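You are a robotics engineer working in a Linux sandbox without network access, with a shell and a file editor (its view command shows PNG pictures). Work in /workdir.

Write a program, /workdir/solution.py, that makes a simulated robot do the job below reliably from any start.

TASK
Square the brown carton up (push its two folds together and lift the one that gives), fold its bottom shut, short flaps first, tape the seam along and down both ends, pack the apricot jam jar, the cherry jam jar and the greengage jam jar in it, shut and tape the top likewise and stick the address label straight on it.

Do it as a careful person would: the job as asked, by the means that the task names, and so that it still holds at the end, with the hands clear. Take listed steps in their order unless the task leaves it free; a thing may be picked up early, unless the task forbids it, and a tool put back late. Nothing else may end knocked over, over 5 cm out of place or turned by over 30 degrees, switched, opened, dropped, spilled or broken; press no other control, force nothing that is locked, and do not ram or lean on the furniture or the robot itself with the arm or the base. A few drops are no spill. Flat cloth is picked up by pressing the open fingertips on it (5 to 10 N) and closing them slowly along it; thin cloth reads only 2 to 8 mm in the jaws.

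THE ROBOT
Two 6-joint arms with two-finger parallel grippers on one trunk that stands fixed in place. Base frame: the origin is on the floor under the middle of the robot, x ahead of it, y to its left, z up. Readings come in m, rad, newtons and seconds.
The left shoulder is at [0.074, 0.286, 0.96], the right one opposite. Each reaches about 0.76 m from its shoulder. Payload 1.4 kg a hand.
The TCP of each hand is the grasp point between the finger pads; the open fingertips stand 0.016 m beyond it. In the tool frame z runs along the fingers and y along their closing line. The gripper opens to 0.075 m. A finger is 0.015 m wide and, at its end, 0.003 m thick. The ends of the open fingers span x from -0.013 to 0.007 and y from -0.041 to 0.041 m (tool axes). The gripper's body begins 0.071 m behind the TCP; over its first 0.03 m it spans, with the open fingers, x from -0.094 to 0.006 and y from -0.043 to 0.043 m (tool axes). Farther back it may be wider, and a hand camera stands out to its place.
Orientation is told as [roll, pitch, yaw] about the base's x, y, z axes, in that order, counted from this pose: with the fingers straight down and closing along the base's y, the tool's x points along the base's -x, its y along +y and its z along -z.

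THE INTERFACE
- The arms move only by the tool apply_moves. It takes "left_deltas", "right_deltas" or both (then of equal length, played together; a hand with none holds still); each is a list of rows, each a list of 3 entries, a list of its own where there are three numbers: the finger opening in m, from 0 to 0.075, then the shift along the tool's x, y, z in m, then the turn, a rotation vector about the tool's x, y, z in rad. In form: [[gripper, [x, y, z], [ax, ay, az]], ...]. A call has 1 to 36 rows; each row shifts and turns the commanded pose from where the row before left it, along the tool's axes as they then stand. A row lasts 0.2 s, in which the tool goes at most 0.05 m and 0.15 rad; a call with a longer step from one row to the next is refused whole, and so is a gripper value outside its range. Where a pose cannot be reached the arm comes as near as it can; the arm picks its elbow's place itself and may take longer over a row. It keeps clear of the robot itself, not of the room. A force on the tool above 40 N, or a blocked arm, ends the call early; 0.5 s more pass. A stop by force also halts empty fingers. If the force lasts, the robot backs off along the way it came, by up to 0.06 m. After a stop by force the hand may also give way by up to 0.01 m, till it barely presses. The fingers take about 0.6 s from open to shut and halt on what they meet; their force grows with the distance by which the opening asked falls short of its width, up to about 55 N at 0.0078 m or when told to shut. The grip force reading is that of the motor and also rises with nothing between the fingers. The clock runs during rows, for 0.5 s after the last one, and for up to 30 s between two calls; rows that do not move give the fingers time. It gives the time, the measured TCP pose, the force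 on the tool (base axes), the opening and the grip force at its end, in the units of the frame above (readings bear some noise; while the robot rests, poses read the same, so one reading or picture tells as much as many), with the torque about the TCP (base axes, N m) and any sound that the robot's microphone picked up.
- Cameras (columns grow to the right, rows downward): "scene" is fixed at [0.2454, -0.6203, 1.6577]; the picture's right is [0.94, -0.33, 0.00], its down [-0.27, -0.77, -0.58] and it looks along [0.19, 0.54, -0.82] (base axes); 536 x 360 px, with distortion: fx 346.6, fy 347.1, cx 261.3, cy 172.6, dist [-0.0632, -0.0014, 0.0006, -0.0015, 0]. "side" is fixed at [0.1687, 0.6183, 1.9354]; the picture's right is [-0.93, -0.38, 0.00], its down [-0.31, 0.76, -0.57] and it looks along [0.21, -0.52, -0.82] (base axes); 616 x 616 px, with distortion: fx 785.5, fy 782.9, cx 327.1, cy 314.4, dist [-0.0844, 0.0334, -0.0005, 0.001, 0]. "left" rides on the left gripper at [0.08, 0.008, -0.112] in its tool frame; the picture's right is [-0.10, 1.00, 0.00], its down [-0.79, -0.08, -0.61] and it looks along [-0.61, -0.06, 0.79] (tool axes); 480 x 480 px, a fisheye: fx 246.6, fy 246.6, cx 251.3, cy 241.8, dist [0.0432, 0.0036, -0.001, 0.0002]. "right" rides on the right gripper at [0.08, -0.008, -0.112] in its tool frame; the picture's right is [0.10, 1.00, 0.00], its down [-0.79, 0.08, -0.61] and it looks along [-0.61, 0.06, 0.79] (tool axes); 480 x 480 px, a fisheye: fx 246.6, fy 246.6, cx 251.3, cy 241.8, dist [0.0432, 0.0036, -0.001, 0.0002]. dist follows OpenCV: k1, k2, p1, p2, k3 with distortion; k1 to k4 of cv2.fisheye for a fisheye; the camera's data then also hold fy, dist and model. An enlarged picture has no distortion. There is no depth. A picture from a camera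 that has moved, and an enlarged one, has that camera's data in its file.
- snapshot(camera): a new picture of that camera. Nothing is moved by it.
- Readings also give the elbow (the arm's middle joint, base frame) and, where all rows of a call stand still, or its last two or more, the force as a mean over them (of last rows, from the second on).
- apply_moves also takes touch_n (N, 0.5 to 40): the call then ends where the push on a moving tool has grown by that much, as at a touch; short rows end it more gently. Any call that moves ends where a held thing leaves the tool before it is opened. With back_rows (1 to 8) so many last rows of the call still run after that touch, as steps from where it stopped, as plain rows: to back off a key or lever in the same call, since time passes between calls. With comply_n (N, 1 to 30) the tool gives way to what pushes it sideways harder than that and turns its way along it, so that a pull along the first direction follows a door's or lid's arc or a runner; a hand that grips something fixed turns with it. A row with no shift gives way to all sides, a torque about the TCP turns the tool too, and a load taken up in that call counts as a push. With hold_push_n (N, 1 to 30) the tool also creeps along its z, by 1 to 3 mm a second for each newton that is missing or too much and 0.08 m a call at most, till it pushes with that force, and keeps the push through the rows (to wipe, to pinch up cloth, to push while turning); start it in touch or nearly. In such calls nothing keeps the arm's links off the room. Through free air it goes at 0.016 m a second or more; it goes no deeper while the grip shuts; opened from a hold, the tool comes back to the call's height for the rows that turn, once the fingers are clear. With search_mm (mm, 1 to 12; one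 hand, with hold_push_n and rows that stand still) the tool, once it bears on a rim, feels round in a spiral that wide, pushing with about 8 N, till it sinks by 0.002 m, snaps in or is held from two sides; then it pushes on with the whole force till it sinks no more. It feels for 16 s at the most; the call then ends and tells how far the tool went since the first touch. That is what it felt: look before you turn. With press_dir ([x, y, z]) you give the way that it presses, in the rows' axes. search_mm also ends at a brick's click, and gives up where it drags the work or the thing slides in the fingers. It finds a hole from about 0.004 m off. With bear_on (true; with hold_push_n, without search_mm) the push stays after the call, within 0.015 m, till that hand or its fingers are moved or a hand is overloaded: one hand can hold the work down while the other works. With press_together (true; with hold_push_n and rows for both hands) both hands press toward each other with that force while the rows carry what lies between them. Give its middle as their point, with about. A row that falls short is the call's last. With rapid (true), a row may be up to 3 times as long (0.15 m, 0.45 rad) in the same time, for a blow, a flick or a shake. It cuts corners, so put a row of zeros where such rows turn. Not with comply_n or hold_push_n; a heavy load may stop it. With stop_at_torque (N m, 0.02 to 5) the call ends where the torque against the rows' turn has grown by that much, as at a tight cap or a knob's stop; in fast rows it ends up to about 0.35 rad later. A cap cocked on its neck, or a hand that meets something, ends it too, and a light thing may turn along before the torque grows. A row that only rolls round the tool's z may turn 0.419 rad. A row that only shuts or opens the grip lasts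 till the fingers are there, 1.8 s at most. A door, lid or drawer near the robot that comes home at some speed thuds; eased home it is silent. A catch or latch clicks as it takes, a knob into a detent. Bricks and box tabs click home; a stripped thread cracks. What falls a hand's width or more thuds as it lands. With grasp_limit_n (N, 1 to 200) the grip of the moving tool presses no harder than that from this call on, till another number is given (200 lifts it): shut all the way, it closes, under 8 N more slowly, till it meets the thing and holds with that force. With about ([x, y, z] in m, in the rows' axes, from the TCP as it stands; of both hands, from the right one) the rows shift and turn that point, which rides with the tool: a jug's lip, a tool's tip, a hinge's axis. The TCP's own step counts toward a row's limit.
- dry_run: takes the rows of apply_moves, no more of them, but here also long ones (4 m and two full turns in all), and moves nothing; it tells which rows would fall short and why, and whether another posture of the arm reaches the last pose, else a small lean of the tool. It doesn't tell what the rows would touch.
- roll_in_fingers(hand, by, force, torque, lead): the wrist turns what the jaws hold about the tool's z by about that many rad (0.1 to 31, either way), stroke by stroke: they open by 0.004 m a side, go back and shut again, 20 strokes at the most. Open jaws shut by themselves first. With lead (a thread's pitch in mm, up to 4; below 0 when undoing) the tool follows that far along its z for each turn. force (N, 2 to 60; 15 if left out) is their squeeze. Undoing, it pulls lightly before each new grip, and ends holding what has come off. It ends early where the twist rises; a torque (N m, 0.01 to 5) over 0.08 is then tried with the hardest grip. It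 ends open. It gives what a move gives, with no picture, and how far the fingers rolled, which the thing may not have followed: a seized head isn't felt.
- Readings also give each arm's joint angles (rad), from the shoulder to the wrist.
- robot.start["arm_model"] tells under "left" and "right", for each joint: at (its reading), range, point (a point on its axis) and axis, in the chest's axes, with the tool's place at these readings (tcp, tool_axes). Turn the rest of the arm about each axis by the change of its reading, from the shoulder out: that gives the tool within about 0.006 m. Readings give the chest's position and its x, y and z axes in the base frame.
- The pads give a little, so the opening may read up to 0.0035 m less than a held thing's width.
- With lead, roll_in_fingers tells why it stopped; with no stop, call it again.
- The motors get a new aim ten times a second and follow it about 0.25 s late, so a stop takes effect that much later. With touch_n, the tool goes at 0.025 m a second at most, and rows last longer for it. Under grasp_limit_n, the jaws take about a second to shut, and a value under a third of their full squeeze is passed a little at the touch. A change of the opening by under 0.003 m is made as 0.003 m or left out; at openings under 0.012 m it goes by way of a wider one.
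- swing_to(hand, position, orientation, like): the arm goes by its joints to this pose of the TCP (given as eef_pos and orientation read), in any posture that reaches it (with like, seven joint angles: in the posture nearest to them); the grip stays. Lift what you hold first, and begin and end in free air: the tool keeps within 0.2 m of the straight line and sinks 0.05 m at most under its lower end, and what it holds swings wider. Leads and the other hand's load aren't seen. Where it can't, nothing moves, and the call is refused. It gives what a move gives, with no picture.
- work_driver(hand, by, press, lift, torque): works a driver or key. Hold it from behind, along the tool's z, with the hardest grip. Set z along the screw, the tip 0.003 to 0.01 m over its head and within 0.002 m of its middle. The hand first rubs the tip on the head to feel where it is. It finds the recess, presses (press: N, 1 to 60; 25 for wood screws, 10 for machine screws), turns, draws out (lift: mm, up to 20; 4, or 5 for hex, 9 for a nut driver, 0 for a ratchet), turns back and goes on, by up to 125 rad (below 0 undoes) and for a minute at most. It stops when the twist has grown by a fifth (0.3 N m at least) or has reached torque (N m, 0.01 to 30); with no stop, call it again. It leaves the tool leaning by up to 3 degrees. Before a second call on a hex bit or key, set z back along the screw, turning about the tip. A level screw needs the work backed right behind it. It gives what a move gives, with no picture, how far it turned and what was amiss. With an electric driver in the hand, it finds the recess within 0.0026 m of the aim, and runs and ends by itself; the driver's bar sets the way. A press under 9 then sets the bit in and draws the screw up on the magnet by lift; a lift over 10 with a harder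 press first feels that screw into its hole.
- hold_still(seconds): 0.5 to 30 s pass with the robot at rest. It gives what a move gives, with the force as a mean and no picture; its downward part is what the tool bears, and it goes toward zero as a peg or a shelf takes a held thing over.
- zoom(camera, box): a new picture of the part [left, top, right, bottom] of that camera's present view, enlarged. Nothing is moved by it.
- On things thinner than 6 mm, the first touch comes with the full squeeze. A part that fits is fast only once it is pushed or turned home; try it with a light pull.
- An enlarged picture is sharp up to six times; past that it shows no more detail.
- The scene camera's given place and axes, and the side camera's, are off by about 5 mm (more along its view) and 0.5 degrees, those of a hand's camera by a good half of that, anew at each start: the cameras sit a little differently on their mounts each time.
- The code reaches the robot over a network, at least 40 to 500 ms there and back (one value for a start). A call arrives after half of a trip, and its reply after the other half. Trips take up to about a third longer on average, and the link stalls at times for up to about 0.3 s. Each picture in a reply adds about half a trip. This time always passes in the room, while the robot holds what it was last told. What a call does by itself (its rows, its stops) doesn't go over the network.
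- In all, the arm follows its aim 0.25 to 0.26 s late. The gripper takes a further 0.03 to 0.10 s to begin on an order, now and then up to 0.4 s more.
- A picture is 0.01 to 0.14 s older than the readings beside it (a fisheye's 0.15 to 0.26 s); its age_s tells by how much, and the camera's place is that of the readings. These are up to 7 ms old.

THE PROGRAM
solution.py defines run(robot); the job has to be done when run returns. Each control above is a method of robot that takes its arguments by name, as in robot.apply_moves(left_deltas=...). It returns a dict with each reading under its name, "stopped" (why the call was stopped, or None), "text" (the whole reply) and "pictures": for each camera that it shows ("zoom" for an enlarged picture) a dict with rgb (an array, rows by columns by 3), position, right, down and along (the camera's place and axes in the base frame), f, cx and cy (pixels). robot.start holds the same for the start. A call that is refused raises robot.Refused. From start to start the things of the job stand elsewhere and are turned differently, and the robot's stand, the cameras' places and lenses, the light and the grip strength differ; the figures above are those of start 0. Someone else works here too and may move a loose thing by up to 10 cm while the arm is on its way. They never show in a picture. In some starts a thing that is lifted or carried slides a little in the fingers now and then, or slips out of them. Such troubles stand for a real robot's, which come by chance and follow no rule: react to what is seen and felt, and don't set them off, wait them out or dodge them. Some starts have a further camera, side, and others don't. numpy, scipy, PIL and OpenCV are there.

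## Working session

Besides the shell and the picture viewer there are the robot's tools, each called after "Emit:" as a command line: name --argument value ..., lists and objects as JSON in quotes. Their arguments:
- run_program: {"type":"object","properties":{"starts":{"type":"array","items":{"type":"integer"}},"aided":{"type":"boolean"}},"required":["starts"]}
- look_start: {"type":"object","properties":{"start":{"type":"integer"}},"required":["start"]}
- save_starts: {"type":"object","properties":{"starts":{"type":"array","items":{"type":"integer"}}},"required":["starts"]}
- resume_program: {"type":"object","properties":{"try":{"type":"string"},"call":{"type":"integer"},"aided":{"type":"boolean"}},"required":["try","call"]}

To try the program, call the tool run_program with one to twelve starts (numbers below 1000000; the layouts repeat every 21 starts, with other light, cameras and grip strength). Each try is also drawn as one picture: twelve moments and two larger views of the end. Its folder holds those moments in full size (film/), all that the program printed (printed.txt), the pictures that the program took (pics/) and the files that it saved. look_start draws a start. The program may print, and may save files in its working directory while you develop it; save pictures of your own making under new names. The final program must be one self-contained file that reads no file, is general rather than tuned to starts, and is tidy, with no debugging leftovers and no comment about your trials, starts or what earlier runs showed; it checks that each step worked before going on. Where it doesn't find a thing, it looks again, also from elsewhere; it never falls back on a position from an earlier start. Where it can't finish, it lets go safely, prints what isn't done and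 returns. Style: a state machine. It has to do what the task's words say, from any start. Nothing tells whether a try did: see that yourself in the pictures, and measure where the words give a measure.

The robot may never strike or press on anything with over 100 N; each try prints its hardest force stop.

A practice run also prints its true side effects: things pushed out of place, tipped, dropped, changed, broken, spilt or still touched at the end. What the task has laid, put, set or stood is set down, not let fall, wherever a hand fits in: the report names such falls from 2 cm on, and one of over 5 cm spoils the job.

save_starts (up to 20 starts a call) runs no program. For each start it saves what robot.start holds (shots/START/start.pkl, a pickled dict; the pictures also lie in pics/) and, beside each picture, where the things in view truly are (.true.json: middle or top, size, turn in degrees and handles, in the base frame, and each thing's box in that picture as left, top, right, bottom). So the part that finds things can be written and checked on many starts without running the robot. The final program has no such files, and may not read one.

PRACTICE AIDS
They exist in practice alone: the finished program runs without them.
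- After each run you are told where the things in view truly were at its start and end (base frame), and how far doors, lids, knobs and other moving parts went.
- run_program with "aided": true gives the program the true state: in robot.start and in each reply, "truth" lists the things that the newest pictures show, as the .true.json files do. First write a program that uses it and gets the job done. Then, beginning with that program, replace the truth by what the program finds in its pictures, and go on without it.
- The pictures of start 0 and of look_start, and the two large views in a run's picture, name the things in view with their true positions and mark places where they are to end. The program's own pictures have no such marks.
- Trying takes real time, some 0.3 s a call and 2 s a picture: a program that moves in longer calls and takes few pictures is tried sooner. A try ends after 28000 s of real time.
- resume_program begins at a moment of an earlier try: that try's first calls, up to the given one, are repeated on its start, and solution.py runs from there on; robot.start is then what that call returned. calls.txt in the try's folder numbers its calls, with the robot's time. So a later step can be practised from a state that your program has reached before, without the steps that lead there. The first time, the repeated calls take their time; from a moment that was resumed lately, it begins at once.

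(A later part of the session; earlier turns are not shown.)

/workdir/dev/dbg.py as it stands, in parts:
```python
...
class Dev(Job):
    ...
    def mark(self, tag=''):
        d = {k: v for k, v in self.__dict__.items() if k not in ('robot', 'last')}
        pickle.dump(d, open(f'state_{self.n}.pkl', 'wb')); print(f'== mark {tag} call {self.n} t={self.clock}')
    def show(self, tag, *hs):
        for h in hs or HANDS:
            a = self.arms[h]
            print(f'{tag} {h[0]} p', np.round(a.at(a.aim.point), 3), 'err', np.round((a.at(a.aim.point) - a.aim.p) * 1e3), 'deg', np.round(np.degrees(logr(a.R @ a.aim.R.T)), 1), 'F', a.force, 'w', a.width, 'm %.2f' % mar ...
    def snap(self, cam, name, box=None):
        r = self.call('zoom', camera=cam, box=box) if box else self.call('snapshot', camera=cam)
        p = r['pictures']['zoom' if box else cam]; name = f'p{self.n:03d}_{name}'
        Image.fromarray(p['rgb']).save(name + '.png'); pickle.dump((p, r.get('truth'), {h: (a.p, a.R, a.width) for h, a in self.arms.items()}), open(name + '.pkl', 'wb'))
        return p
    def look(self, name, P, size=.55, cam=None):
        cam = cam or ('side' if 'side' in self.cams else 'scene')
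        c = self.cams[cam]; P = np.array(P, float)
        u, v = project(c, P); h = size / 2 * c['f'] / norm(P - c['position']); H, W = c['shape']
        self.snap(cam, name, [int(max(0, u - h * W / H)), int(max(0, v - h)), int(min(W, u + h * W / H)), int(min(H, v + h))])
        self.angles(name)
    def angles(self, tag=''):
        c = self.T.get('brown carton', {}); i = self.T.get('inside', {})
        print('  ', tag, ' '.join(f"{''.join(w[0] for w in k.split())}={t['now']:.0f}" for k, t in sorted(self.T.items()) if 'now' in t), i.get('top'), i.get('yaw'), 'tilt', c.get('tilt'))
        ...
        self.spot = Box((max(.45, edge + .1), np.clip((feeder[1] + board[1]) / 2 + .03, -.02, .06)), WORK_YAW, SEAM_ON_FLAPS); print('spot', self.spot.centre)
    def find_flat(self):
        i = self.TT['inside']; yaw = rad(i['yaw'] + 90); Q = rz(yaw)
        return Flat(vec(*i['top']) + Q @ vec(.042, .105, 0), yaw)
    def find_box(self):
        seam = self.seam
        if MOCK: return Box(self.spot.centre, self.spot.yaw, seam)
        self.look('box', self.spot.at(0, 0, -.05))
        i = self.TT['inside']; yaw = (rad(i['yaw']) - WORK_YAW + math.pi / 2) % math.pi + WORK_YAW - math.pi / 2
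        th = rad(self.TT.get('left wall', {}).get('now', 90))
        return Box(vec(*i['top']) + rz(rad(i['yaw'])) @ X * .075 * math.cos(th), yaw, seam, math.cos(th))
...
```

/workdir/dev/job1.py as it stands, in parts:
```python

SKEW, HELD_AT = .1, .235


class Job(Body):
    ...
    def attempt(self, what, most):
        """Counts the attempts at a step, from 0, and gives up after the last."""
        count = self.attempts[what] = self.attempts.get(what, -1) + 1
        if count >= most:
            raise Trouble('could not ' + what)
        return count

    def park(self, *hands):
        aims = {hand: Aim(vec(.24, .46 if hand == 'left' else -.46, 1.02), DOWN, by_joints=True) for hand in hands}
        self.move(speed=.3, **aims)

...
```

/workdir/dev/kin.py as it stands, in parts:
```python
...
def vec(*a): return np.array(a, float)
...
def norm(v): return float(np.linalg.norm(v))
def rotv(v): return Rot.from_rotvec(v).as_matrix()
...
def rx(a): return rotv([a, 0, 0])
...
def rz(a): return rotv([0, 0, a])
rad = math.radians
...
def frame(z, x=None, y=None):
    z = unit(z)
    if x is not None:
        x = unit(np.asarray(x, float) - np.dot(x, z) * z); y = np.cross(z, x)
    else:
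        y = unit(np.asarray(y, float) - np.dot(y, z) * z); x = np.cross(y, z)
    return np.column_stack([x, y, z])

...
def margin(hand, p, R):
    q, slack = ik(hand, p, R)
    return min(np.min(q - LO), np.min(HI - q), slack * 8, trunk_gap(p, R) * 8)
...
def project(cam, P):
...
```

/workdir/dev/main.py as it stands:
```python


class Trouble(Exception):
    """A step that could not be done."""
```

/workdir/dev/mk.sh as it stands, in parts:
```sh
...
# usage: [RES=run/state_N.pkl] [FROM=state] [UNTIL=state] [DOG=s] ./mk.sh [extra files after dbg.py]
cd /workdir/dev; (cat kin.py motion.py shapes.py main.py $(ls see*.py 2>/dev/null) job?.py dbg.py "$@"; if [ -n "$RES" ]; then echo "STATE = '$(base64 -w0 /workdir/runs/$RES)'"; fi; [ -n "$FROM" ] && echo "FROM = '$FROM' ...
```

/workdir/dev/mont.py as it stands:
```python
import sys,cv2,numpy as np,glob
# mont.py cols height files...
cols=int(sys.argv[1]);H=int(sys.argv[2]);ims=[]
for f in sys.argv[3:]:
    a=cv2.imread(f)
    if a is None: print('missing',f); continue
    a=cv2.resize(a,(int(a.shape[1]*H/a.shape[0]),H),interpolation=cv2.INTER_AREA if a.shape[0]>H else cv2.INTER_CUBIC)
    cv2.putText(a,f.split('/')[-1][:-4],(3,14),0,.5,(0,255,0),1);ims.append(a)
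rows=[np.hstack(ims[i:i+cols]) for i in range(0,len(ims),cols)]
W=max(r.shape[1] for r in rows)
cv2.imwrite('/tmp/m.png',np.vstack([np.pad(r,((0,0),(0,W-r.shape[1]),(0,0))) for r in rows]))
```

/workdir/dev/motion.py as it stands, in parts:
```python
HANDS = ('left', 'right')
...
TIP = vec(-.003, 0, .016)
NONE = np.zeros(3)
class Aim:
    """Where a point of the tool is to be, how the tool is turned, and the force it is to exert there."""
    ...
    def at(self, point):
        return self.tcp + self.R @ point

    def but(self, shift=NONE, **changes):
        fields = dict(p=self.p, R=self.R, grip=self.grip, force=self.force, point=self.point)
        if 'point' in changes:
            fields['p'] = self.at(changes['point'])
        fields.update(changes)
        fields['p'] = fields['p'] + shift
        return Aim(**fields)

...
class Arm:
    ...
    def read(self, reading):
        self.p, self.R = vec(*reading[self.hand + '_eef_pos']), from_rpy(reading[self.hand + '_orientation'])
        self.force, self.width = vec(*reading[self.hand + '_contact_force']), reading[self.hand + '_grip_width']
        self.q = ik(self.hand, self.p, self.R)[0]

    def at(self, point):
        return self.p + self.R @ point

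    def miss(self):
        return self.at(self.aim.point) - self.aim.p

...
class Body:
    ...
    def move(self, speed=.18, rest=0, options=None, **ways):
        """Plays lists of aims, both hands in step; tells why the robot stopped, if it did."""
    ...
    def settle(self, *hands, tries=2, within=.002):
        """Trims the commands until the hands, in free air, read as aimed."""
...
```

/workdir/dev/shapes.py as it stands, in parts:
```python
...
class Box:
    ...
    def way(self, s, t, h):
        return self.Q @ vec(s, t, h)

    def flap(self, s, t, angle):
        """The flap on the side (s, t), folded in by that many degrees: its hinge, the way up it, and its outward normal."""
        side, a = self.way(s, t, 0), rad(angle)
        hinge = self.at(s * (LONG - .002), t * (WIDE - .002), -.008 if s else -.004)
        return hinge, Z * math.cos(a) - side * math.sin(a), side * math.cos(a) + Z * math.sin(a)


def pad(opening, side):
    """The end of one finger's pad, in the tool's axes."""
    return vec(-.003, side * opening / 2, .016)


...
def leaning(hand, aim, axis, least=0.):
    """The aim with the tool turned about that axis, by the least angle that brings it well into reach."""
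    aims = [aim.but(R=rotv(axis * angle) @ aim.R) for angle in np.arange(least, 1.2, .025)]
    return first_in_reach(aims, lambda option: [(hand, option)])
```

Emit:
resume_program --try "067_start11" --call 28 --aided true

```text
start 11: the program ran to its end; ended at 154 s after 47 calls; force stops 0; side effects: none; picture: runs/071_start11/film.png
truly, at the start (base frame, m): brown carton middle [0.415, 0.065, 0.742], turned -86.0 degrees; apricot jam jar middle [0.379, -0.288, 0.782], turned -112.0 degrees; brown carton inside top [0.373, 0.062, 0.818], turned -86.0 degrees; cherry jam jar middle [0.338, -0.39, 0.782], turned -112.0 degrees; greengage jam jar middle [0.438, -0.371, 0.782], turned -112.0 degrees; address label middle [0.373, 0.281, 0.815], turned -97.0 degrees; brown carton right bottom flap middle [0.346, -0.12, 0.744], turned to -0.0 degrees (shut 90.0, open 0.0); brown carton back bottom flap middle [0.34, -0.091, 0.751], turned to 0.0 degrees (shut 90.0, open 0.0); brown carton right wall middle [0.429, -0.114, 0.744], turned to 2.0 degrees (shut 90.0, open 0.0); label feeder middle [0.399, 0.278, 0.777], turned -97.0 degrees; brown carton back wall middle [0.426, -0.084, 0.751], turned to 178.0 degrees (shut 90.0, open 0.0); jam board middle [0.396, -0.354, 0.746], turned -112.0 degrees; brown carton right top flap middle [0.511, -0.108, 0.744], turned to -0.0 degrees (shut 90.0, open 0.0); brown carton back top flap middle [0.512, -0.077, 0.751], turned to 0.0 degrees (shut 90.0, open 0.0); brown carton front bottom flap middle [0.328, 0.059, 0.742], turned to 0.0 degrees (shut 90.0, open 0.0); brown carton left bottom flap middle [0.33, 0.089, 0.748], turned to 0.0 degrees (shut 90.0, open 0.0)
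truly, at the end (base frame, m): brown carton middle [0.379, -0.043, 0.864], turned -45.0 degrees; apricot jam jar middle [0.379, -0.288, 0.782], turned -112.0 degrees; brown carton inside top [0.433, 0.012, 0.906], turned -45.0 degrees; cherry jam jar middle [0.338, -0.39, 0.782], turned -112.0 degrees; greengage jam jar middle [0.438, -0.371, 0.782], turned -112.0 degrees; address label middle [0.373, 0.281, 0.815], turned -97.0 degrees; brown carton left bottom flap middle [0.384, 0.06, 0.912], turned to 84.7 degrees (shut 90.0, open 0.0); brown carton front bottom flap middle [0.39, -0.031, 0.947], turned to 25.1 degrees (shut 90.0, open 0.0); brown carton left wall middle [0.357, 0.087, 0.864], turned to 89.9 degrees (shut 90.0, open 0.0); brown carton back bottom flap middle [0.473, 0.052, 0.945], turned to 31.9 degrees (shut 90.0, open 0.0); brown carton left top flap middle [0.357, 0.087, 0.782], turned to 1.3 degrees (shut 90.0, open 0.0); brown carton right bottom flap middle [0.482, -0.036, 0.912], turned to 84.8 degrees (shut 90.0, open 0.0); brown carton back wall middle [0.487, 0.067, 0.864], turned to 90.1 degrees (shut 90.0, open 0.0); brown carton front top flap middle [0.379, -0.042, 0.778], turned to 1.4 degrees (shut 90.0, open 0.0); brown carton right wall middle [0.509, -0.063, 0.864], turned to 89.9 degrees (shut 90.0, open 0.0); brown carton back top flap middle [0.486, 0.066, 0.778], turned to 1.5 degrees (shut 90.0, open 0.0)
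truly, parts that move: brown carton right bottom flap turns from 90 (shut) to 0 (open) degrees: -0 at the start, -1.4 to 108.6 on the way, 84.8 at the end; brown carton back bottom flap turns from 90 (shut) to 0 (open) degrees: 0 at the start, -5.4 to 73.8 on the way, 31.9 at the end; brown carton right wall turns from 90 (shut) to 0 (open) degrees: 2 at the start, 2 to 100.3 on the way, 89.9 at the end; brown carton back wall turns from 90 (shut) to 0 (open) degrees: 178 at the start, 79.7 to 178 on the way, 90.1 at the end; brown carton right top flap turns from 90 (shut) to 0 (open) degrees: -0 at the start, -0 to 1.2 on the way, 1.1 at the end; brown carton back top flap turns from 90 (shut) to 0 (open) degrees: 0 at the start, -0.1 to 5.8 on the way, 1.5 at the end; brown carton front bottom flap turns from 90 (shut) to 0 (open) degrees: 0 at the start, -2.5 to 48.6 on the way, 25.1 at the end; brown carton left bottom flap turns from 90 (shut) to 0 (open) degrees: 0 at the start, 0 to 100.5 on the way, 84.7 at the end
.42
shut l p [0.421 0.119 0.951] err [ 1.  2. -1.] deg [0.4 0.2 0.9] F [-2.6  2.8  0.6] w 0.0026 m 0.42
    bbf=-0 btf=0 bw=88 fbf=-1 ftf=1 lbf=95 ltf=1 lw=92 rbf=103 rtf=1 rw=92 None None tilt 90
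5 l p [0.42  0.117 0.95 ] err [ 1.  3. -2.] deg [-0.7  1.2  1.3] F [0.3 1.7 1.5] w 0.0026 m 0.42
    bbf=3 btf=0 bw=88 fbf=-1 ftf=1 lbf=95 ltf=1 lw=92 rbf=103 rtf=1 rw=92 None None tilt 90
20 l p [0.417 0.115 0.948] err [ 4. 10. -3.] deg [-2.1  1.3  3.7] F [1.  2.2 6.7] w 0.0027 m 0.41
    bbf=16 btf=4 bw=93 fbf=-1 ftf=-0 lbf=85 ltf=1 lw=87 rbf=106 rtf=1 rw=87 None None tilt 90
36 l p [0.413 0.109 0.944] err [ 5. 14. -2.] deg [-2.7  0.9  4.5] F [1.6 4.7 5.7] w 0.0029 m 0.39
    bbf=31 btf=6 bw=93 fbf=-1 ftf=-2 lbf=83 ltf=1 lw=87 rbf=109 rtf=1 rw=87 None None tilt 90
   long bbf=31 btf=6 bw=93 fbf=-1 ftf=-2 lbf=83 ltf=1 lw=87 rbf=109 rtf=1 rw=87 None None tilt 90
76 l p [0.404 0.086 0.921] err [ 4.  5. -1.] deg [-0.7  0.2  2.1] F [1.4 2.  4.6] w 0.0026 m 0.08
    bbf=74 btf=0 bw=93 fbf=-1 ftf=2 lbf=88 ltf=1 lw=87 rbf=89 rtf=1 rw=87 None None tilt 90
   let bbf=38 btf=0 bw=93 fbf=-1 ftf=1 lbf=83 ltf=1 lw=87 rbf=88 rw=87 None None tilt 90
lean 1.0999999999999999
at l p [ 0.347 -0.013  0.952] err [-0.  1.  0.] deg [-0.2  0.5 -0. ] F [-1.2  0.6 -0.7] w 0.0296 m 0.59
shut l p [ 0.349 -0.015  0.955] err [ 1. -1.  3.] deg [-0.6 -0.2 -0.2] F [-1.3  0.8 -1. ] w 0.0026 m 0.59
    bbf=38 btf=0 bw=92 fbf=1 ftf=1 lbf=82 ltf=1 lw=88 rbf=88 rtf=1 rw=88 None None tilt 90
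5 l p [ 0.35  -0.009  0.954] err [0. 1. 2.] deg [ 0.7 -0.6 -0.5] F [ 0.4 -1.3  2.7] w 0.0026 m 0.60
    bbf=36 btf=0 bw=92 fbf=4 ftf=1 lbf=83 ltf=1 lw=88 rbf=88 rtf=1 rw=88 None None tilt 90
20 l p [0.354 0.001 0.952] err [-0.  2.  2.] deg [ 1.7 -1.5 -1.2] F [ 1.4 -1.4  4.2] w 0.0026 m 0.59
    bbf=31 btf=2 bw=91 fbf=18 ftf=0 lbf=83 ltf=1 lw=89 rbf=86 rtf=1 rw=89 None None tilt 90
36 l p [0.363 0.01  0.945] err [3. 2. 0.] deg [ 1.4 -1.5 -0.4] F [0.  1.  6.2] w 0.0026 m 0.49
    bbf=31 btf=2 bw=90 fbf=34 ftf=1 lbf=85 ltf=1 lw=90 rbf=85 rtf=1 rw=90 None None tilt 90
   long bbf=31 btf=2 bw=90 fbf=34 ftf=1 lbf=85 ltf=1 lw=90 rbf=85 rtf=1 rw=90 None None tilt 90
76 l p [0.396 0.035 0.965] err [28. 11. 43.] deg [  0.2 -15.5   5.2] F [ 0.6  4.4 14.6] w 0.0027 m 0.12
    bbf=32 btf=2 bw=89 fbf=49 ftf=1 lbf=86 ltf=1 lw=91 rbf=88 rw=91 [0.471, 0.031, 0.943] -26.0 tilt 109
   let bbf=32 btf=2 bw=90 fbf=25 ftf=1 lbf=85 ltf=1 lw=90 rbf=85 rw=90 [0.433, 0.012, 0.906] -45.0 tilt 90
== mark fetch_gun call 75 t=153.9
wall 198 s
```

```bash
cd /workdir/runs/071_start11; head -40 printed.txt; python3 ../../dev/mont.py 3 420 p*.png
```

```text
   box lbf=0 lw=84 None None tilt 90
ready l p [0.327 0.044 0.96 ] err [0. 1. 0.] deg [ 0.2 -0.2  0.1] F [-0.3  1.  -0.4] w 0.036 m 0.33
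ready r p [ 0.551 -0.044  0.969] err [ 1.  0. -2.] deg [-0.2  0.   0.2] F [ 1.3  0.2 -0.7] w 0.0746 m 0.11
15 3.0 l p [0.347 0.033 0.96 ] err [-1.  2.  1.] deg [0.5 0.5 0.1] F [-4.2  1.1  1.2] w 0.0363 m 0.34
15 3.0 r p [ 0.53  -0.034  0.965] err [ 1. -2. -5.] deg [-0.1  0.2 -0. ] F [ 7.3 -0.3  1.4] w 0.0749 m 0.12
    bbf=1 btf=0 bw=84 fbf=0 ftf=1 lbf=10 ltf=1 lw=96 rbf=11 rtf=1 rw=96 None None tilt 90
30 3.2 l p [0.356 0.029 0.956] err [-4.  4.  1.] deg [ 0.9  1.1 -0. ] F [-3.7  1.7  5.1] w 0.0363 m 0.35
30 3.2 r p [ 0.523 -0.028  0.964] err [ 6. -3. -2.] deg [-0.1 -0.9  0. ] F [ 0.4 -4.2 -2.6] w 0.075 m 0.10
    bbf=-2 btf=0 bw=80 fbf=-0 ftf=2 lbf=25 ltf=1 lw=100 rbf=14 rtf=1 rw=100 None None tilt 90
48 3.8 l p [0.365 0.025 0.95 ] err [-7.  7.  5.] deg [ 1.   1.2 -0.1] F [-2.4  1.6  6.6] w 0.0362 m 0.35
48 3.8 r p [ 0.514 -0.025  0.96 ] err [10. -7.  2.] deg [-0.3 -1.8 -0.4] F [ 4.  -3.  -0.3] w 0.075 m 0.09
    bbf=-5 btf=0 bw=80 fbf=-2 ftf=3 lbf=38 ltf=1 lw=100 rbf=22 rtf=1 rw=100 None None tilt 90
48 4.9 l p [0.367 0.024 0.949] err [-5.  6.  4.] deg [ 0.7  0.9 -0.1] F [-2.9  1.6  5.9] w 0.0363 m 0.35
48 4.9 r p [ 0.51  -0.024  0.958] err [ 6. -6. -0.] deg [-0.8 -1.  -0.5] F [ 2.4 -4.3  0.9] w 0.075 m 0.09
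    bbf=-5 btf=0 bw=80 fbf=-2 ftf=3 lbf=39 ltf=1 lw=100 rbf=27 rtf=1 rw=100 None None tilt 90
48 5.6 l p [0.367 0.024 0.948] err [-5.  6.  3.] deg [ 0.8  0.8 -0.1] F [-3.5  1.6  6. ] w 0.0363 m 0.35
48 5.6 r p [ 0.509 -0.024  0.958] err [ 5. -6. -0.] deg [-0.9 -0.9 -0.5] F [ 3.9 -3.7  0.8] w 0.075 m 0.09
    bbf=-5 btf=0 bw=80 fbf=-2 ftf=3 lbf=40 ltf=1 lw=100 rbf=27 rtf=1 rw=100 None None tilt 90
72 l p [0.379 0.013 0.931] err [-4.  1.  5.] deg [-0.1  0.5 -0.1] F [-2.2  1.4  5.8] w 0.0359 m 0.36
72 r p [ 0.509 -0.019  0.953] err [13. -5.  2.] deg [-0.  -2.1 -0.6] F [ 4.6 -1.4  1.4] w 0.075 m 0.10
    bbf=-3 btf=1 bw=86 fbf=-2 ftf=3 lbf=62 ltf=1 lw=94 rbf=38 rtf=1 rw=94 None None tilt 90
92 l p [0.384 0.012 0.899] err [-3.  1. -9.] deg [1.1 1.5 0. ] F [-0.2  0.1  3.1] w 0.0138 m 0.40
92 r p [ 0.497 -0.009  0.943] err [6. 2. 1.] deg [ 0.6 -1.6 -0.1] F [ 1.4 -0.7  3.4] w 0.0748 m 0.11
    bbf=-2 btf=1 bw=88 fbf=-2 ftf=1 lbf=98 ltf=1 lw=92 rbf=53 rtf=1 rw=92 None None tilt 90
98 l p [0.385 0.012 0.897] err [-2.  1. -6.] deg [0.7 0.5 0.1] F [-1.8  1.4  5.2] w 0.0136 m 0.40
98 r p [ 0.489 -0.005  0.928] err [6. 2. 5.] deg [ 0.8 -1.6  0.4] F [2.8 0.7 3.5] w 0.0748 m 0.11
    bbf=-2 btf=1 bw=88 fbf=-2 ftf=1 lbf=100 ltf=1 lw=92 rbf=69 rtf=1 rw=92 None None tilt 90
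98 l p [0.385 0.011 0.897] err [-2.  1. -6.] deg [0.7 0.5 0.1] F [-2.4  1.   5.7] w 0.0136 m 0.40
98 r p [ 0.486 -0.005  0.901] err [ 5.  1. -0.] deg [ 0.1 -1.1  0.3] F [2.9 2.6 3.5] w 0.0746 m 0.20
    bbf=-2 btf=0 bw=88 fbf=-2 ftf=1 lbf=100 ltf=1 lw=92 rbf=98 rtf=1 rw=92 None None tilt 90
   short bbf=-2 btf=0 bw=88 fbf=-2 ftf=1 lbf=100 ltf=1 lw=92 rbf=98 rtf=1 rw=92 None None tilt 90
held l p [0.321 0.048 0.973] err [ 4. -1. 10.] deg [-1.1 -1.4  0.5] F [ 1.5 -0.3 -0.1] w 0.0139 m 0.33
held r p [ 0.486 -0.004  0.896] err [ 5.  1. -5.] deg [ 0.  -1.3  0.2] F [4.1 1.2 5.6] w 0.0746 m 0.20
   held bbf=-2 btf=0 bw=88 fbf=-2 ftf=1 lbf=96 ltf=1 lw=92 rbf=103 rtf=1 rw=92 None None tilt 90
== mark fold_long call 45 t=93.3
lean 1.25
at l p [0.421 0.123 0.949] err [ 1.  5. -3.] deg [0.8 0.3 1.1] F [-1.   1.5  0.8] w 0.0299 m 0.42
shut l p [0.421 0.119 0.951] err [ 1.  2. -1.] deg [0.4 0.2 0.9] F [-2.6  2.8  0.6] w 0.0026 m 0.42
    bbf=-0 btf=0 bw=88 fbf=-1 ftf=1 lbf=95 ltf=1 lw=92 rbf=103 rtf=1 rw=92 None None tilt 90
5 l p [0.42  0.117 0.95 ] err [ 1.  3. -2.] deg [-0.7  1.2  1.3] F [0.3 1.7 1.5] w 0.0026 m 0.42
```

View /tmp/m.png

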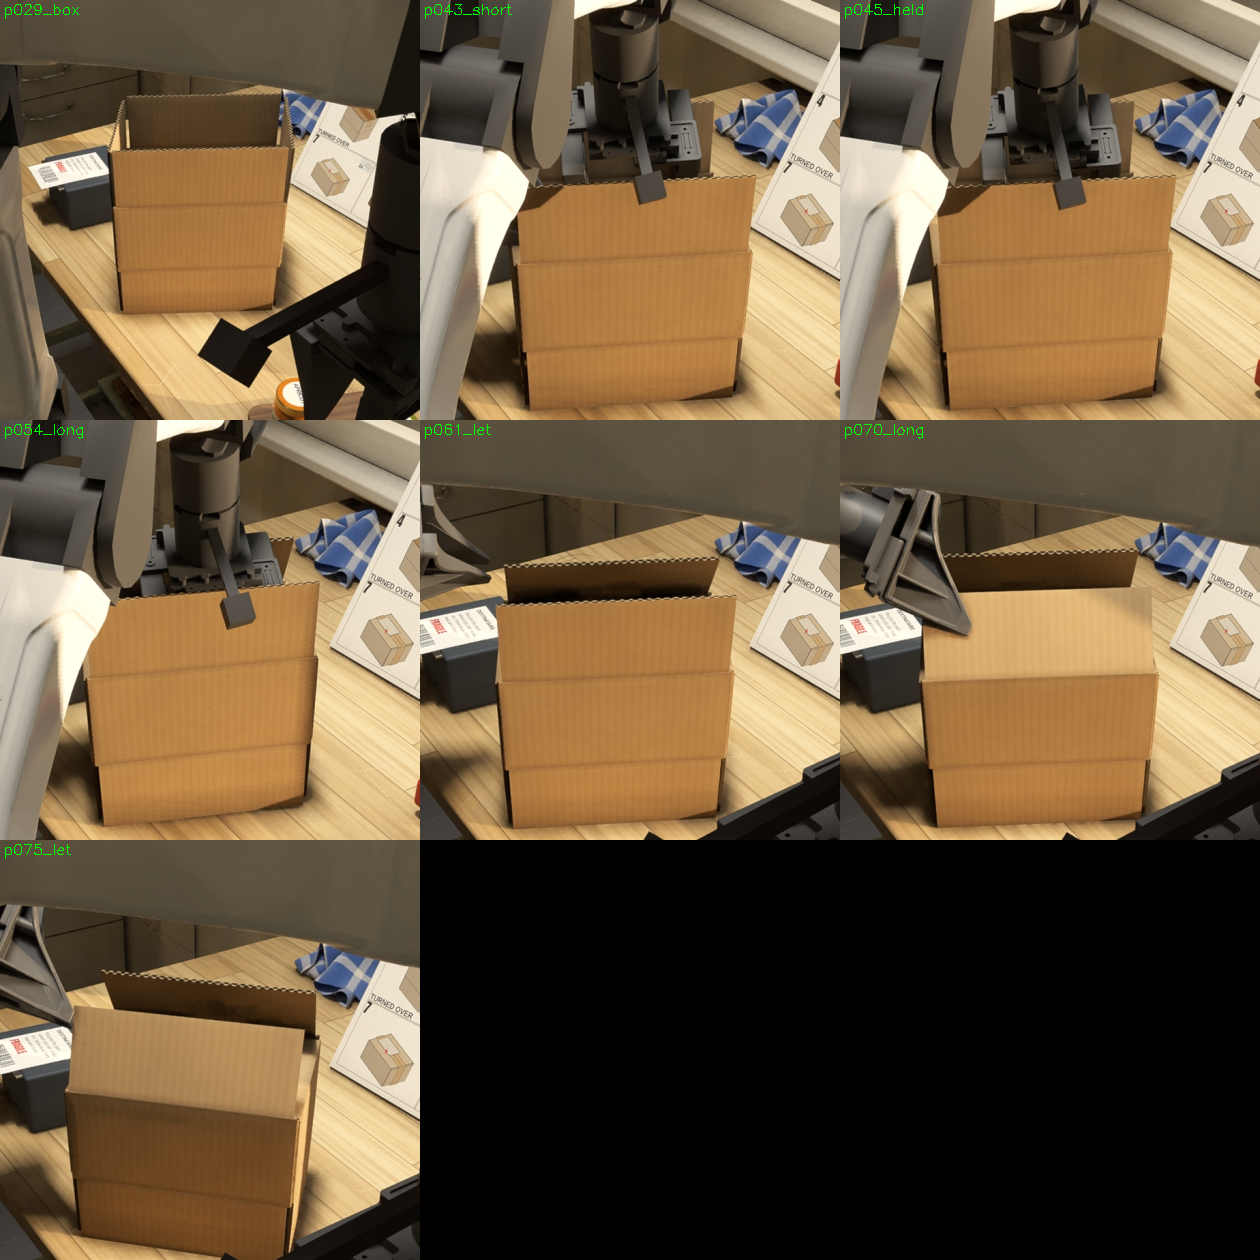

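```bash
cd /workdir/dev
cat > job2.py <<'E'

    def fold_short(self):
        """Each hand pushes one short flap in; the right one's open fingers end up holding both."""
        self.attempt('fold the short flaps of the ' + self.end, 3)
        box = self.box = self.find_box()
        offset = np.clip(box.skew * .15, 0, .03)

        def near(angle, force, gap=.004):
            hinge, up, out = box.flap(-1, 0, angle)
            R = frame(rotv(-box.w * np.interp(angle, [0, 45, 90], [.2, .35, 1.1])) @ -Z, x=-box.w)
            opening, t = (.036, -.003 - offset) if angle < 80 else (.014, -.035)
            return Aim(hinge + box.way(box.skew * t, t, 0) + up * .052 + out * gap, R, opening, -out * force, pad(opening, 1))

        def far(angle, force, gap=.004):
            hinge, up, out = box.flap(1, 0, angle)
            aim = Aim(hinge - box.w * .003 + up * .065 + out * gap, frame(-Z, x=-box.w), .075, -out * force, pad(.075, -1) + X * .005)
            return leaning('right', aim, box.e, .3)

        left, right = near(0, 0, .014), far(0, 0, .014)
        self.move(left=[leaning('left', left.but(box.way(-.01, 0, .06)), -box.w).but(by_joints=True), left],
                  right=[leaning('right', right.but(box.way(0, -.01, .05)), box.e).but(by_joints=True), right], speed=.25)
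        self.settle(*HANDS)
        self.move(left=[near(0, .5), near(6, 2)], right=[far(0, .5), far(6, 2)], speed=.08)
        force = 3.
        for a, b in (15, 13), (30, 26), (48, 40):
            for _ in range(3):
                self.move(left=near(a, force), right=far(b, force), speed=.08)
                self.show(f'{a} {force:.1f}'); self.angles()
                lag = (self.right.miss() - self.left.miss()) @ box.e / 2
                force = np.clip(force + lag * 100, 2, 7)
                if lag < .009:
                    break
        self.move(left=[near(72, 3.5), near(92, 3.5), near(98, 3.5), near(98, 3.5)],
                  right=[far(50, 3), far(60, 3), far(78, 3), far(98, 3)], speed=.08)
        self.show('in'); self.angles()
        away = self.left.aim.but(force=NONE)
        self.move(left=[away.but(box.way(-.015, 0, .015)), away.but(box.way(-.08, 0, .06))], right=self.right.aim.but(force=-Z * 6), speed=.1)
        self.show('held'); self.angles()
        return 'fold_long'

    def fold_long(self):
        """The left hand pinches each long flap by its corner and turns it in, so that it takes a set."""
        box = self.box

        def pinch(side, angle, grip=0, back=0., weight=0.):
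            hinge, up, out = box.flap(0, side, angle)
            R = frame(box.e * math.sin(lean) - up * math.cos(lean), x=-up)
            return Aim(hinge - box.e * .075 + up * .042 + out * .002 - R[:, 2] * back, R, grip, -Z * weight, TIP)

        def press(t, h, force):
            return leaning('right', Aim(box.at(.01, t, h), frame(-Z, x=-box.w), .075, -Z * force, TIP + X * .008), box.e, .3)

        for side in 1, -1:
            for lean in np.arange(1.3, .9, -.05):
                if all(margin('left', aim.tcp, aim.R) > .06 for aim in (pinch(side, 0, back=.05), pinch(side, 72), pinch(side, 42, back=.05))):
                    break
            print('lean', lean)
            self.move(left=pinch(side, 0, .03, .05), speed=.15)
            self.settle('left')
            self.move(left=pinch(side, 0, .03), speed=.08)
            self.move(left=pinch(side, 0), rest=3)
            self.show('shut', 'left'); self.angles()
            if not MOCK and self.left.width < .001: return None
            self.move(left=[pinch(side, angle, weight=4) for angle in (5, 20, 36)], speed=.08)
            self.show('36', 'left'); self.angles()
            if side == 1:
                self.move(right=[press(-.012, .02, 0), press(-.02, .06, 0)], speed=.12)
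            self.move(left=[pinch(side, angle, weight=4) for angle in (54, 72)], speed=.08, rest=0 if side == 1 else 15)
            self.show('72', 'left'); self.angles()
            if side == 1:
                self.move(right=[press(.012, .05, 0), press(.022, .018, 2), press(.022, .018, 7)], left=pinch(side, 72, weight=1), speed=.08)
                self.move(left=pinch(side, 72, .012), rest=1)
                self.move(left=pinch(side, 72, .012, .05), speed=.1)
                self.move(left=pinch(side, 30, .03, .07).but(Z * .02), right=press(.02, 0, 9), speed=.1)
                self.show('flat', 'right'); self.look('flat', box.at(0, 0, 0), .4)
        self.move(left=[pinch(-1, 56, weight=2), pinch(-1, 42)], speed=.1)
        self.move(left=pinch(-1, 42, .016), rest=1)
        self.move(left=pinch(-1, 42, .016, .05), right=[press(.02, .02, 3), press(.025, .045, 0), press(.01, .1, 0)], speed=.1)
        self.move(left=self.left.aim.but(box.way(0, .03, .06)))
        self.park(*HANDS)
        return 'fetch_gun'

    def fetch_gun(self):
        """Picks the tape gun up by its handle."""
        self.attempt('pick up the tape gun for the ' + self.end, 3)
        self.box = self.find_box()
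        self.gun_grip = grip = self.find_gun()
        self.move(right=[leaning('right', grip.but(vec(-.06, 0, .12)), -Y).but(by_joints=True), grip.but(grip.R[:, 2] * -.05)], speed=.25)
        self.settle('right')
        self.move(right=grip, speed=.07)
        self.move(right=grip.but(grip=0), rest=5)
        self.show('shut', 'right')
        self.right.load = GUN_LOAD
        self.move(right=leaning('right', grip.but(vec(-.05, 0, .1), grip=0), -Y), speed=.1)
        self.look('gun', grip.p, .45); print(self.T.get('red tape gun'))
        return 'tape'

    def tape(self):
        """The left hand holds the long flaps shut while the gun goes up the far end, along the seam and down the near end."""
        box = self.box

        def hold(opening, h, force):
            R = frame(rotv(-box.w * .8) @ -Z, x=-box.e)
            return Aim(box.at(-.085, 0, h), R, opening, force, TIP + X * .008)

        def gun(s, h, lean, force=NONE):
            R = rz(box.yaw + math.pi / 2) @ rx(-rad(lean)) @ np.column_stack([-Z, Y, X])
            return Aim(box.at(s, 0, h), R, 0, force, ROLLER)

        def steady(h, force):
            return Aim(box.at(.03, .05, h), frame(rotv(-box.w * .5 - box.e * .6) @ -Z, x=-box.e), .03, force, TIP)

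        self.move(left=[hold(.075, .1, NONE).but(by_joints=True), hold(.075, .062, NONE)],
                  right=[gun(.19, .06, -10).but(by_joints=True), gun(.14, -.07, -10)], speed=.2)
        self.settle(*HANDS)
        self.look('ready', box.at(0, 0, 0), .5); self.mark('ready')
        for opening, h, force in (.075, .045, 0), (.06, .035, 3), (.045, .02, 8), (.04, 0, 15), (.04, 0, 20):
            self.move(left=hold(opening, h, -Z * force), speed=.06)
            self.show('hold', 'left'); self.angles()
        for s, h, lean, push, down in (.121, -.075, -10, 1, 0), (.117, -.045, -10, 6, 0), (.117, -.007, -10, 6, 0), (.117, .007, -5, 3, 0), \
                                      (.085, .012, 0, 1, 4), (.025, .012, 0, 0, 6):
            self.move(right=gun(s, h, lean, -box.e * push - Z * down), left=hold(.04, 0, box.e * push - Z * 20), speed=.05)
            self.show('gun', 'right'); self.angles()
        self.look('top', box.at(0, 0, 0), .5)
        return 'tape2'
E
python3 - <<'E'
s=open('job1.py').read()
s=s.replace("SKEW, HELD_AT = .1, .235\n","SKEW, HELD_AT = .1, .235\nROLLER, GUN_LOAD = vec(.1965, .0333, -.004), (4., vec(.09, -.02, 0))\n")
open('job1.py','w').write(s)
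s=open('dbg.py').read()
s=s.replace("    def find_flat(self):",'''    def find_gun(self):
        if not MOCK:
            p = self.snap('scene', 'findgun'); print(self.T.get('red tape gun'))
        C = GUNS[min(GUNS, key=lambda k: norm(np.array(k) - self.T0['jam board']['centre'][:2]))]
        return leaning('right', Aim(vec(*C, .769) + Y * .055 - X * .017 - Z * .004, np.column_stack([-Y, -X, -Z]), .06), -Y, .2)
    def find_flat(self):''')
open('dbg.py','w').write(s)
E
grep -l "red tape gun" /workdir/shots/*/pics/*.true.json | wc -l; cat /tmp/lay.py; grep -h -o "red tape gun middle [^;]*" /workdir/runs/*/*.txt | head
```

```text
12
import pickle,json,glob
for _f in ('kin','motion','shapes'): exec(open(f'/workdir/dev/{_f}.py').read())
np.set_printoptions(precision=3, suppress=True, linewidth=170)
def truth(start):
    T={}
    for f in glob.glob(f'/workdir/shots/{start}/pics/*.true.json'):
        for t in json.load(open(f))['things']: T[t['name'].replace('brown carton ','')]=t
    return T
def flat_of(T):
    i=T['inside']; yaw=rad(i['yaw']+90); Q=rz(yaw); return Flat(vec(*i['top'])+Q@vec(.042,.105,0),yaw)
```

```bash
cd /workdir; grep -l "red tape gun" shots/*/pics/*.true.json; python3 dev/mont.py 5 250 $(for i in $(seq 0 19); do ls shots/$i/pics/*scene.png; done); python3 - <<'E'
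import pickle,numpy as np
np.set_printoptions(precision=2,suppress=True)
for i in range(20):
    S=pickle.load(open(f'/workdir/shots/{i}/start.pkl','rb'))
    print(i,[(k,np.array(p['position']),p['rgb'].shape[:2],round(p['f'])) for k,p in S['pictures'].items() if k in('scene','side')], np.array(S['left_eef_pos']), np.array(S['right_eef_pos']))
E
```

```text
shots/13/pics/000_left.true.json
shots/13/pics/000_right.true.json
shots/13/pics/000_scene.true.json
shots/13/pics/000_side.true.json
shots/14/pics/000_left.true.json
shots/14/pics/000_right.true.json
shots/14/pics/000_scene.true.json
shots/14/pics/000_side.true.json
shots/15/pics/000_left.true.json
shots/15/pics/000_right.true.json
shots/15/pics/000_scene.true.json
shots/15/pics/000_side.true.json
0 [('scene', array([ 0.25, -0.62,  1.66]), (360, 536), 347), ('side', array([0.17, 0.62, 1.94]), (616, 616), 786)] [0.27 0.06 0.99] [ 0.22 -0.5   0.96]
1 [('scene', array([ 0.69, -0.47,  1.64]), (360, 536), 372), ('side', array([0.25, 0.61, 1.64]), (616, 616), 634)] [0.26 0.46 0.99] [ 0.32 -0.1   0.96]
2 [('scene', array([ 0.16, -0.74,  1.98]), (360, 536), 472), ('side', array([-0.12,  0.65,  1.88]), (616, 616), 719)] [0.31 0.12 0.96] [ 0.26 -0.47  0.96]
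3 [('scene', array([0.37, 0.59, 1.63]), (360, 536), 370), ('side', array([0.95, 0.57, 1.42]), (616, 616), 514)] [0.27 0.04 0.96] [ 0.34 -0.27  0.96]
4 [('scene', array([0.12, 0.67, 1.45]), (360, 536), 472), ('side', array([0.81, 0.42, 1.65]), (616, 616), 521)] [0.26 0.08 1.02] [ 0.3  -0.14  0.99]
5 [('scene', array([ 0.79, -0.53,  1.53]), (360, 536), 372), ('side', array([ 0.16, -0.97,  1.56]), (616, 616), 786)] [0.25 0.47 0.96] [ 0.31 -0.12  0.96]
6 [('scene', array([0.6 , 0.65, 1.46]), (360, 536), 406), ('side', array([ 0.32, -0.82,  1.46]), (616, 616), 607)] [0.31 0.11 0.96] [ 0.24 -0.5   1.01]
7 [('scene', array([0.64, 0.53, 1.6 ]), (360, 536), 370), ('side', array([ 0.25, -0.59,  1.66]), (616, 616), 582)] [0.27 0.06 0.99] [ 0.24 -0.5   0.96]
8 [('scene', array([0.02, 0.8 , 1.41]), (360, 536), 472), ('side', array([-0.29,  1.37,  1.79]), (616, 616), 786)] [0.3  0.15 1.03] [ 0.31 -0.13  0.96]
9 [('scene', array([0.74, 0.73, 1.45]), (360, 536), 437), ('side', array([-0.19,  1.3 ,  1.77]), (616, 616), 786)] [0.29 0.42 0.96] [ 0.23 -0.5   0.96]
10 [('scene', array([1.05, 0.47, 1.56]), (360, 536), 400), ('side', array([ 0.16, -0.65,  1.56]), (616, 616), 554)] [0.27 0.46 1.01] [ 0.26 -0.47  0.99]
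11 [('scene', array([0.57, 0.71, 1.48]), (360, 536), 445), ('side', array([ 0.  , -0.67,  1.37]), (616, 616), 527)] [0.29 0.42 0.96] [ 0.34 -0.2   0.96]
12 [('scene', array([ 0.78, -0.9 ,  1.78]), (360, 536), 472), ('side', array([-0.74,  1.25,  2.22]), (616, 616), 786)] [0.28 0.43 0.96] [ 0.35 -0.18  0.96]
13 [('scene', array([0.07, 0.34, 1.69]), (360, 536), 442), ('side', array([ 0.85, -0.42,  1.69]), (616, 616), 527)] [0.29 0.41 0.96] [ 0.32 -0.23  0.96]
14 [('scene', array([0.07, 0.36, 1.67]), (360, 536), 448), ('side', array([0.67, 0.44, 1.67]), (616, 616), 507)] [0.3  0.4  0.96] [ 0.35 -0.3   0.96]
15 [('scene', array([0.64, 0.56, 1.64]), (360, 536), 372), ('side', array([0.04, 0.42, 1.67]), (616, 616), 562)] [0.26 0.46 0.96] [ 0.3  -0.14  0.96]
16 [('scene', array([0.68, 0.7 , 1.5 ]), (360, 536), 417), ('side', array([-0.39,  1.51,  2.25]), (616, 616), 786)] [0.29 0.42 0.98] [ 0.22 -0.5   0.99]
17 [('scene', array([-0.26,  0.92,  1.53]), (360, 536), 472), ('side', array([0.95, 0.43, 1.57]), (616, 616), 511)] [0.3  0.13 0.96] [ 0.31 -0.13  0.96]
18 [('scene', array([0.38, 1.04, 1.57]), (360, 536), 472), ('side', array([ 0.54, -0.75,  1.59]), (616, 616), 601)] [0.27 0.05 0.96] [ 0.32 -0.23  0.96]
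19 [('scene', array([-0.25,  0.77,  1.64]), (360, 536), 472), ('side', array([0.27, 0.43, 1.7 ]), (616, 616), 602)] [0.27 0.05 0.96] [ 0.2  -0.51  1.  ]
```

View /tmp/m.png

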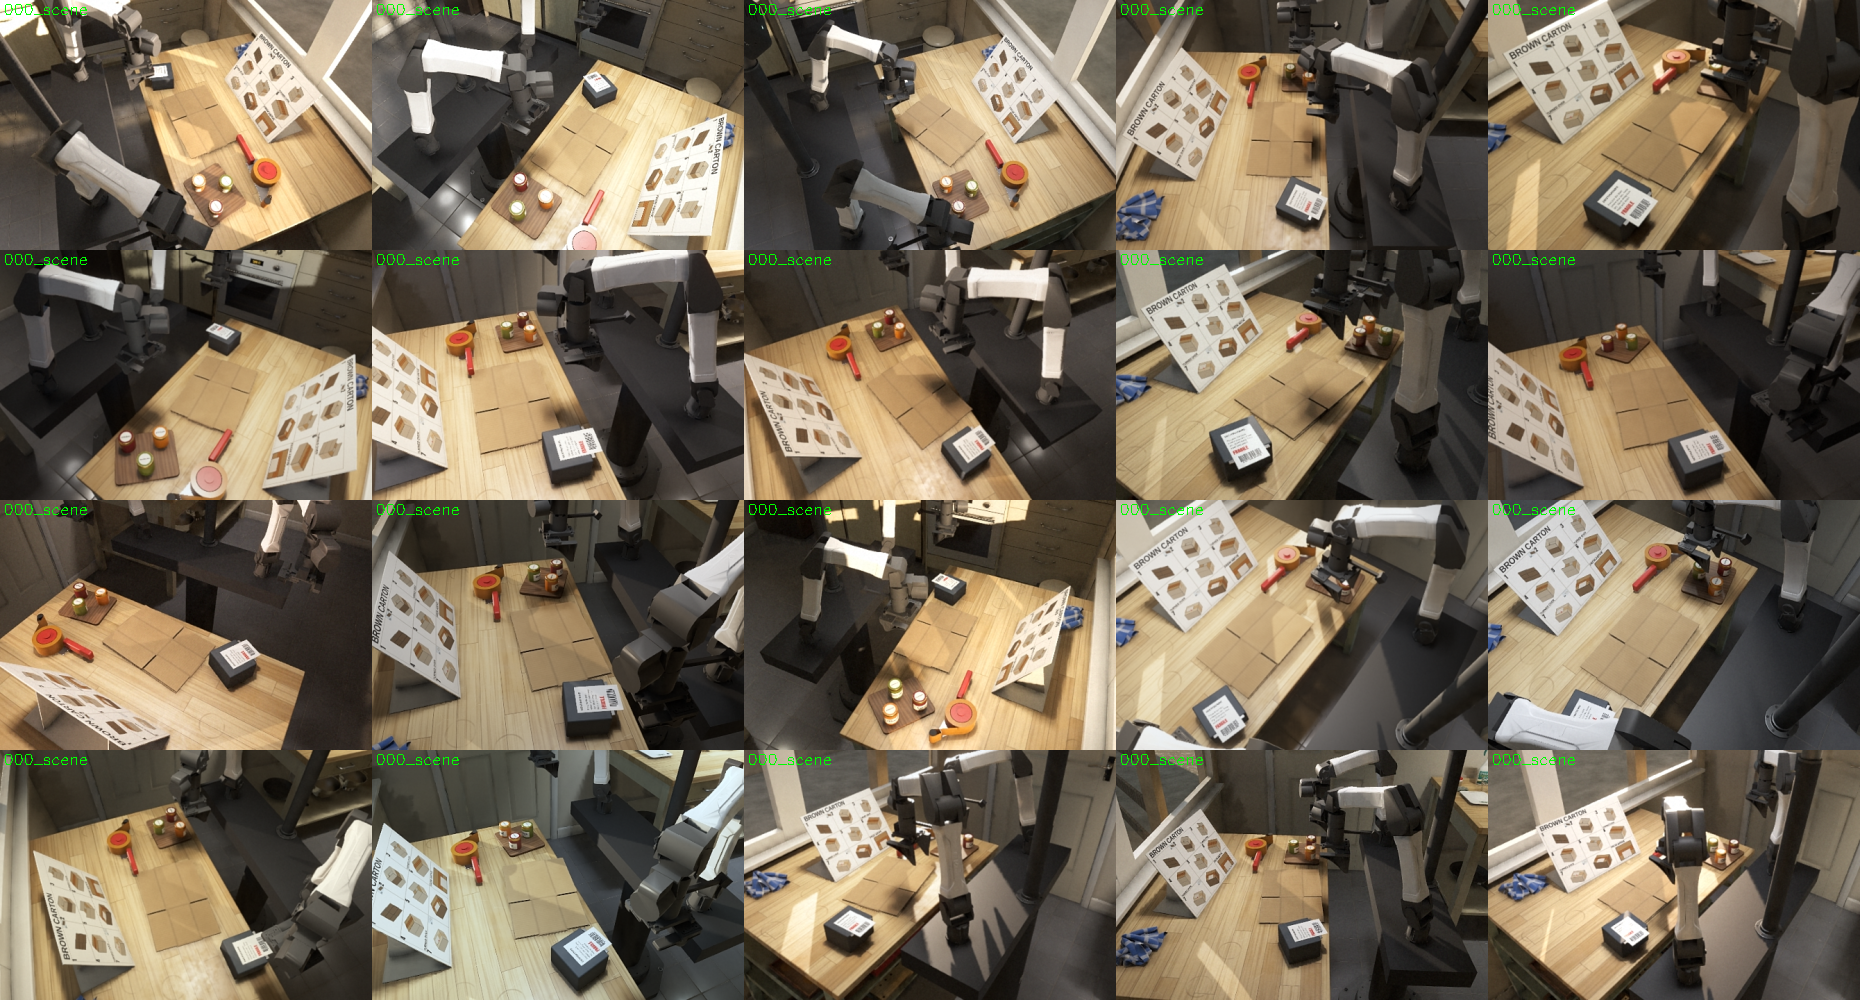

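```bash
cd /workdir/dev; cat > see0.py <<'E'


class View:
    """A picture laid out on a plane: columns run along `right`, rows along `down`, `step` metres apart."""
    def __init__(self, picture, centre, size, step, right=-Y, down=-X):
        self.centre, self.step, self.right, self.down = centre, step, right, down
        self.shape = round(size[1] / step), round(size[0] / step)
        rows, columns = np.indices(self.shape)
        pixels = project(picture, self.place(columns, rows)).astype(np.float32)
        rgb = picture['rgb']
        self.rgb = cv2.remap(rgb, pixels[..., 0], pixels[..., 1], cv2.INTER_LINEAR, borderMode=cv2.BORDER_REPLICATE).astype(np.float32)
        self.seen = (pixels >= 0).all(-1) & (pixels[..., 0] <= rgb.shape[1] - 1) & (pixels[..., 1] <= rgb.shape[0] - 1)

    def place(self, column, row):
        across, along = np.asarray(column) - (self.shape[1] - 1) / 2, np.asarray(row) - (self.shape[0] - 1) / 2
        return self.centre + self.step * (across[..., None] * self.right + along[..., None] * self.down)
E
cat > off.py <<'E'
import pickle,json,glob,sys
for _f in ['kin.py','motion.py','shapes.py','main.py']+sorted(glob.glob('/workdir/dev/see*.py')): exec(open(_f if _f[0]=='/' else '/workdir/dev/'+_f).read())
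np.set_printoptions(precision=3, suppress=True, linewidth=170)
def truth(start):
    T={}
    for f in glob.glob(f'/workdir/shots/{start}/pics/*.true.json'):
        for t in json.load(open(f))['things']: T[t['name'].replace('brown carton ','')]=t
    return T
def shot(i): return pickle.load(open(f'/workdir/shots/{i}/start.pkl','rb'))
def sheet(ims, cols, names=None, out='/tmp/m.png'):
    ims=[np.clip(np.dstack([i]*3) if i.ndim==2 else i,0,255).astype(np.uint8) for i in ims]
    H=max(i.shape[0] for i in ims); W=max(i.shape[1] for i in ims); rows=-(-len(ims)//cols)
    M=np.zeros((rows*(H+2),cols*(W+2),3),np.uint8)
    for k,i in enumerate(ims):
        y,x=k//cols*(H+2),k%cols*(W+2); M[y:y+i.shape[0],x:x+i.shape[1]]=i
        cv2.putText(M,str(names[k] if names else k),(x+2,y+12),0,.4,(0,255,0),1)
    cv2.imwrite(out,M[...,::-1])
E
cat > /tmp/g.py <<'E'
exec(open('/workdir/dev/off.py').read())
ims=[]
for i in range(20):
    S=shot(i); v=View(S['pictures']['scene'],vec(.66,-.26,.788),(.52,.3),.0015); ims.append(v.rgb*v.seen[...,None])
    if 'red tape gun' in truth(i): print(i,truth(i)['red tape gun'])
sheet(ims,5)
E
timeout 100 python3 /tmp/g.py
```

```text
13 {'name': 'red tape gun', 'centre': [0.67, -0.345, 0.769], 'size': [0.307, 0.125, 0.058], 'yaw': -90.0, 'tilt': 0, 'foot_top_z': [0.74, 0.798], 'handles': [[0.653, -0.251, 0.769]], 'box': [-9, 292, 63, 339]}
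14 {'name': 'red tape gun', 'centre': [0.62, -0.345, 0.769], 'size': [0.307, 0.125, 0.058], 'yaw': -90.0, 'tilt': 0, 'foot_top_z': [0.74, 0.798], 'handles': [[0.603, -0.251, 0.769]], 'box': [-29, 291, 47, 342]}
15 {'name': 'red tape gun', 'centre': [0.62, -0.244, 0.769], 'size': [0.307, 0.125, 0.058], 'yaw': -90.0, 'tilt': 0, 'foot_top_z': [0.74, 0.798], 'handles': [[0.603, -0.151, 0.769]], 'box': [-25, 282, 54, 336]}
```

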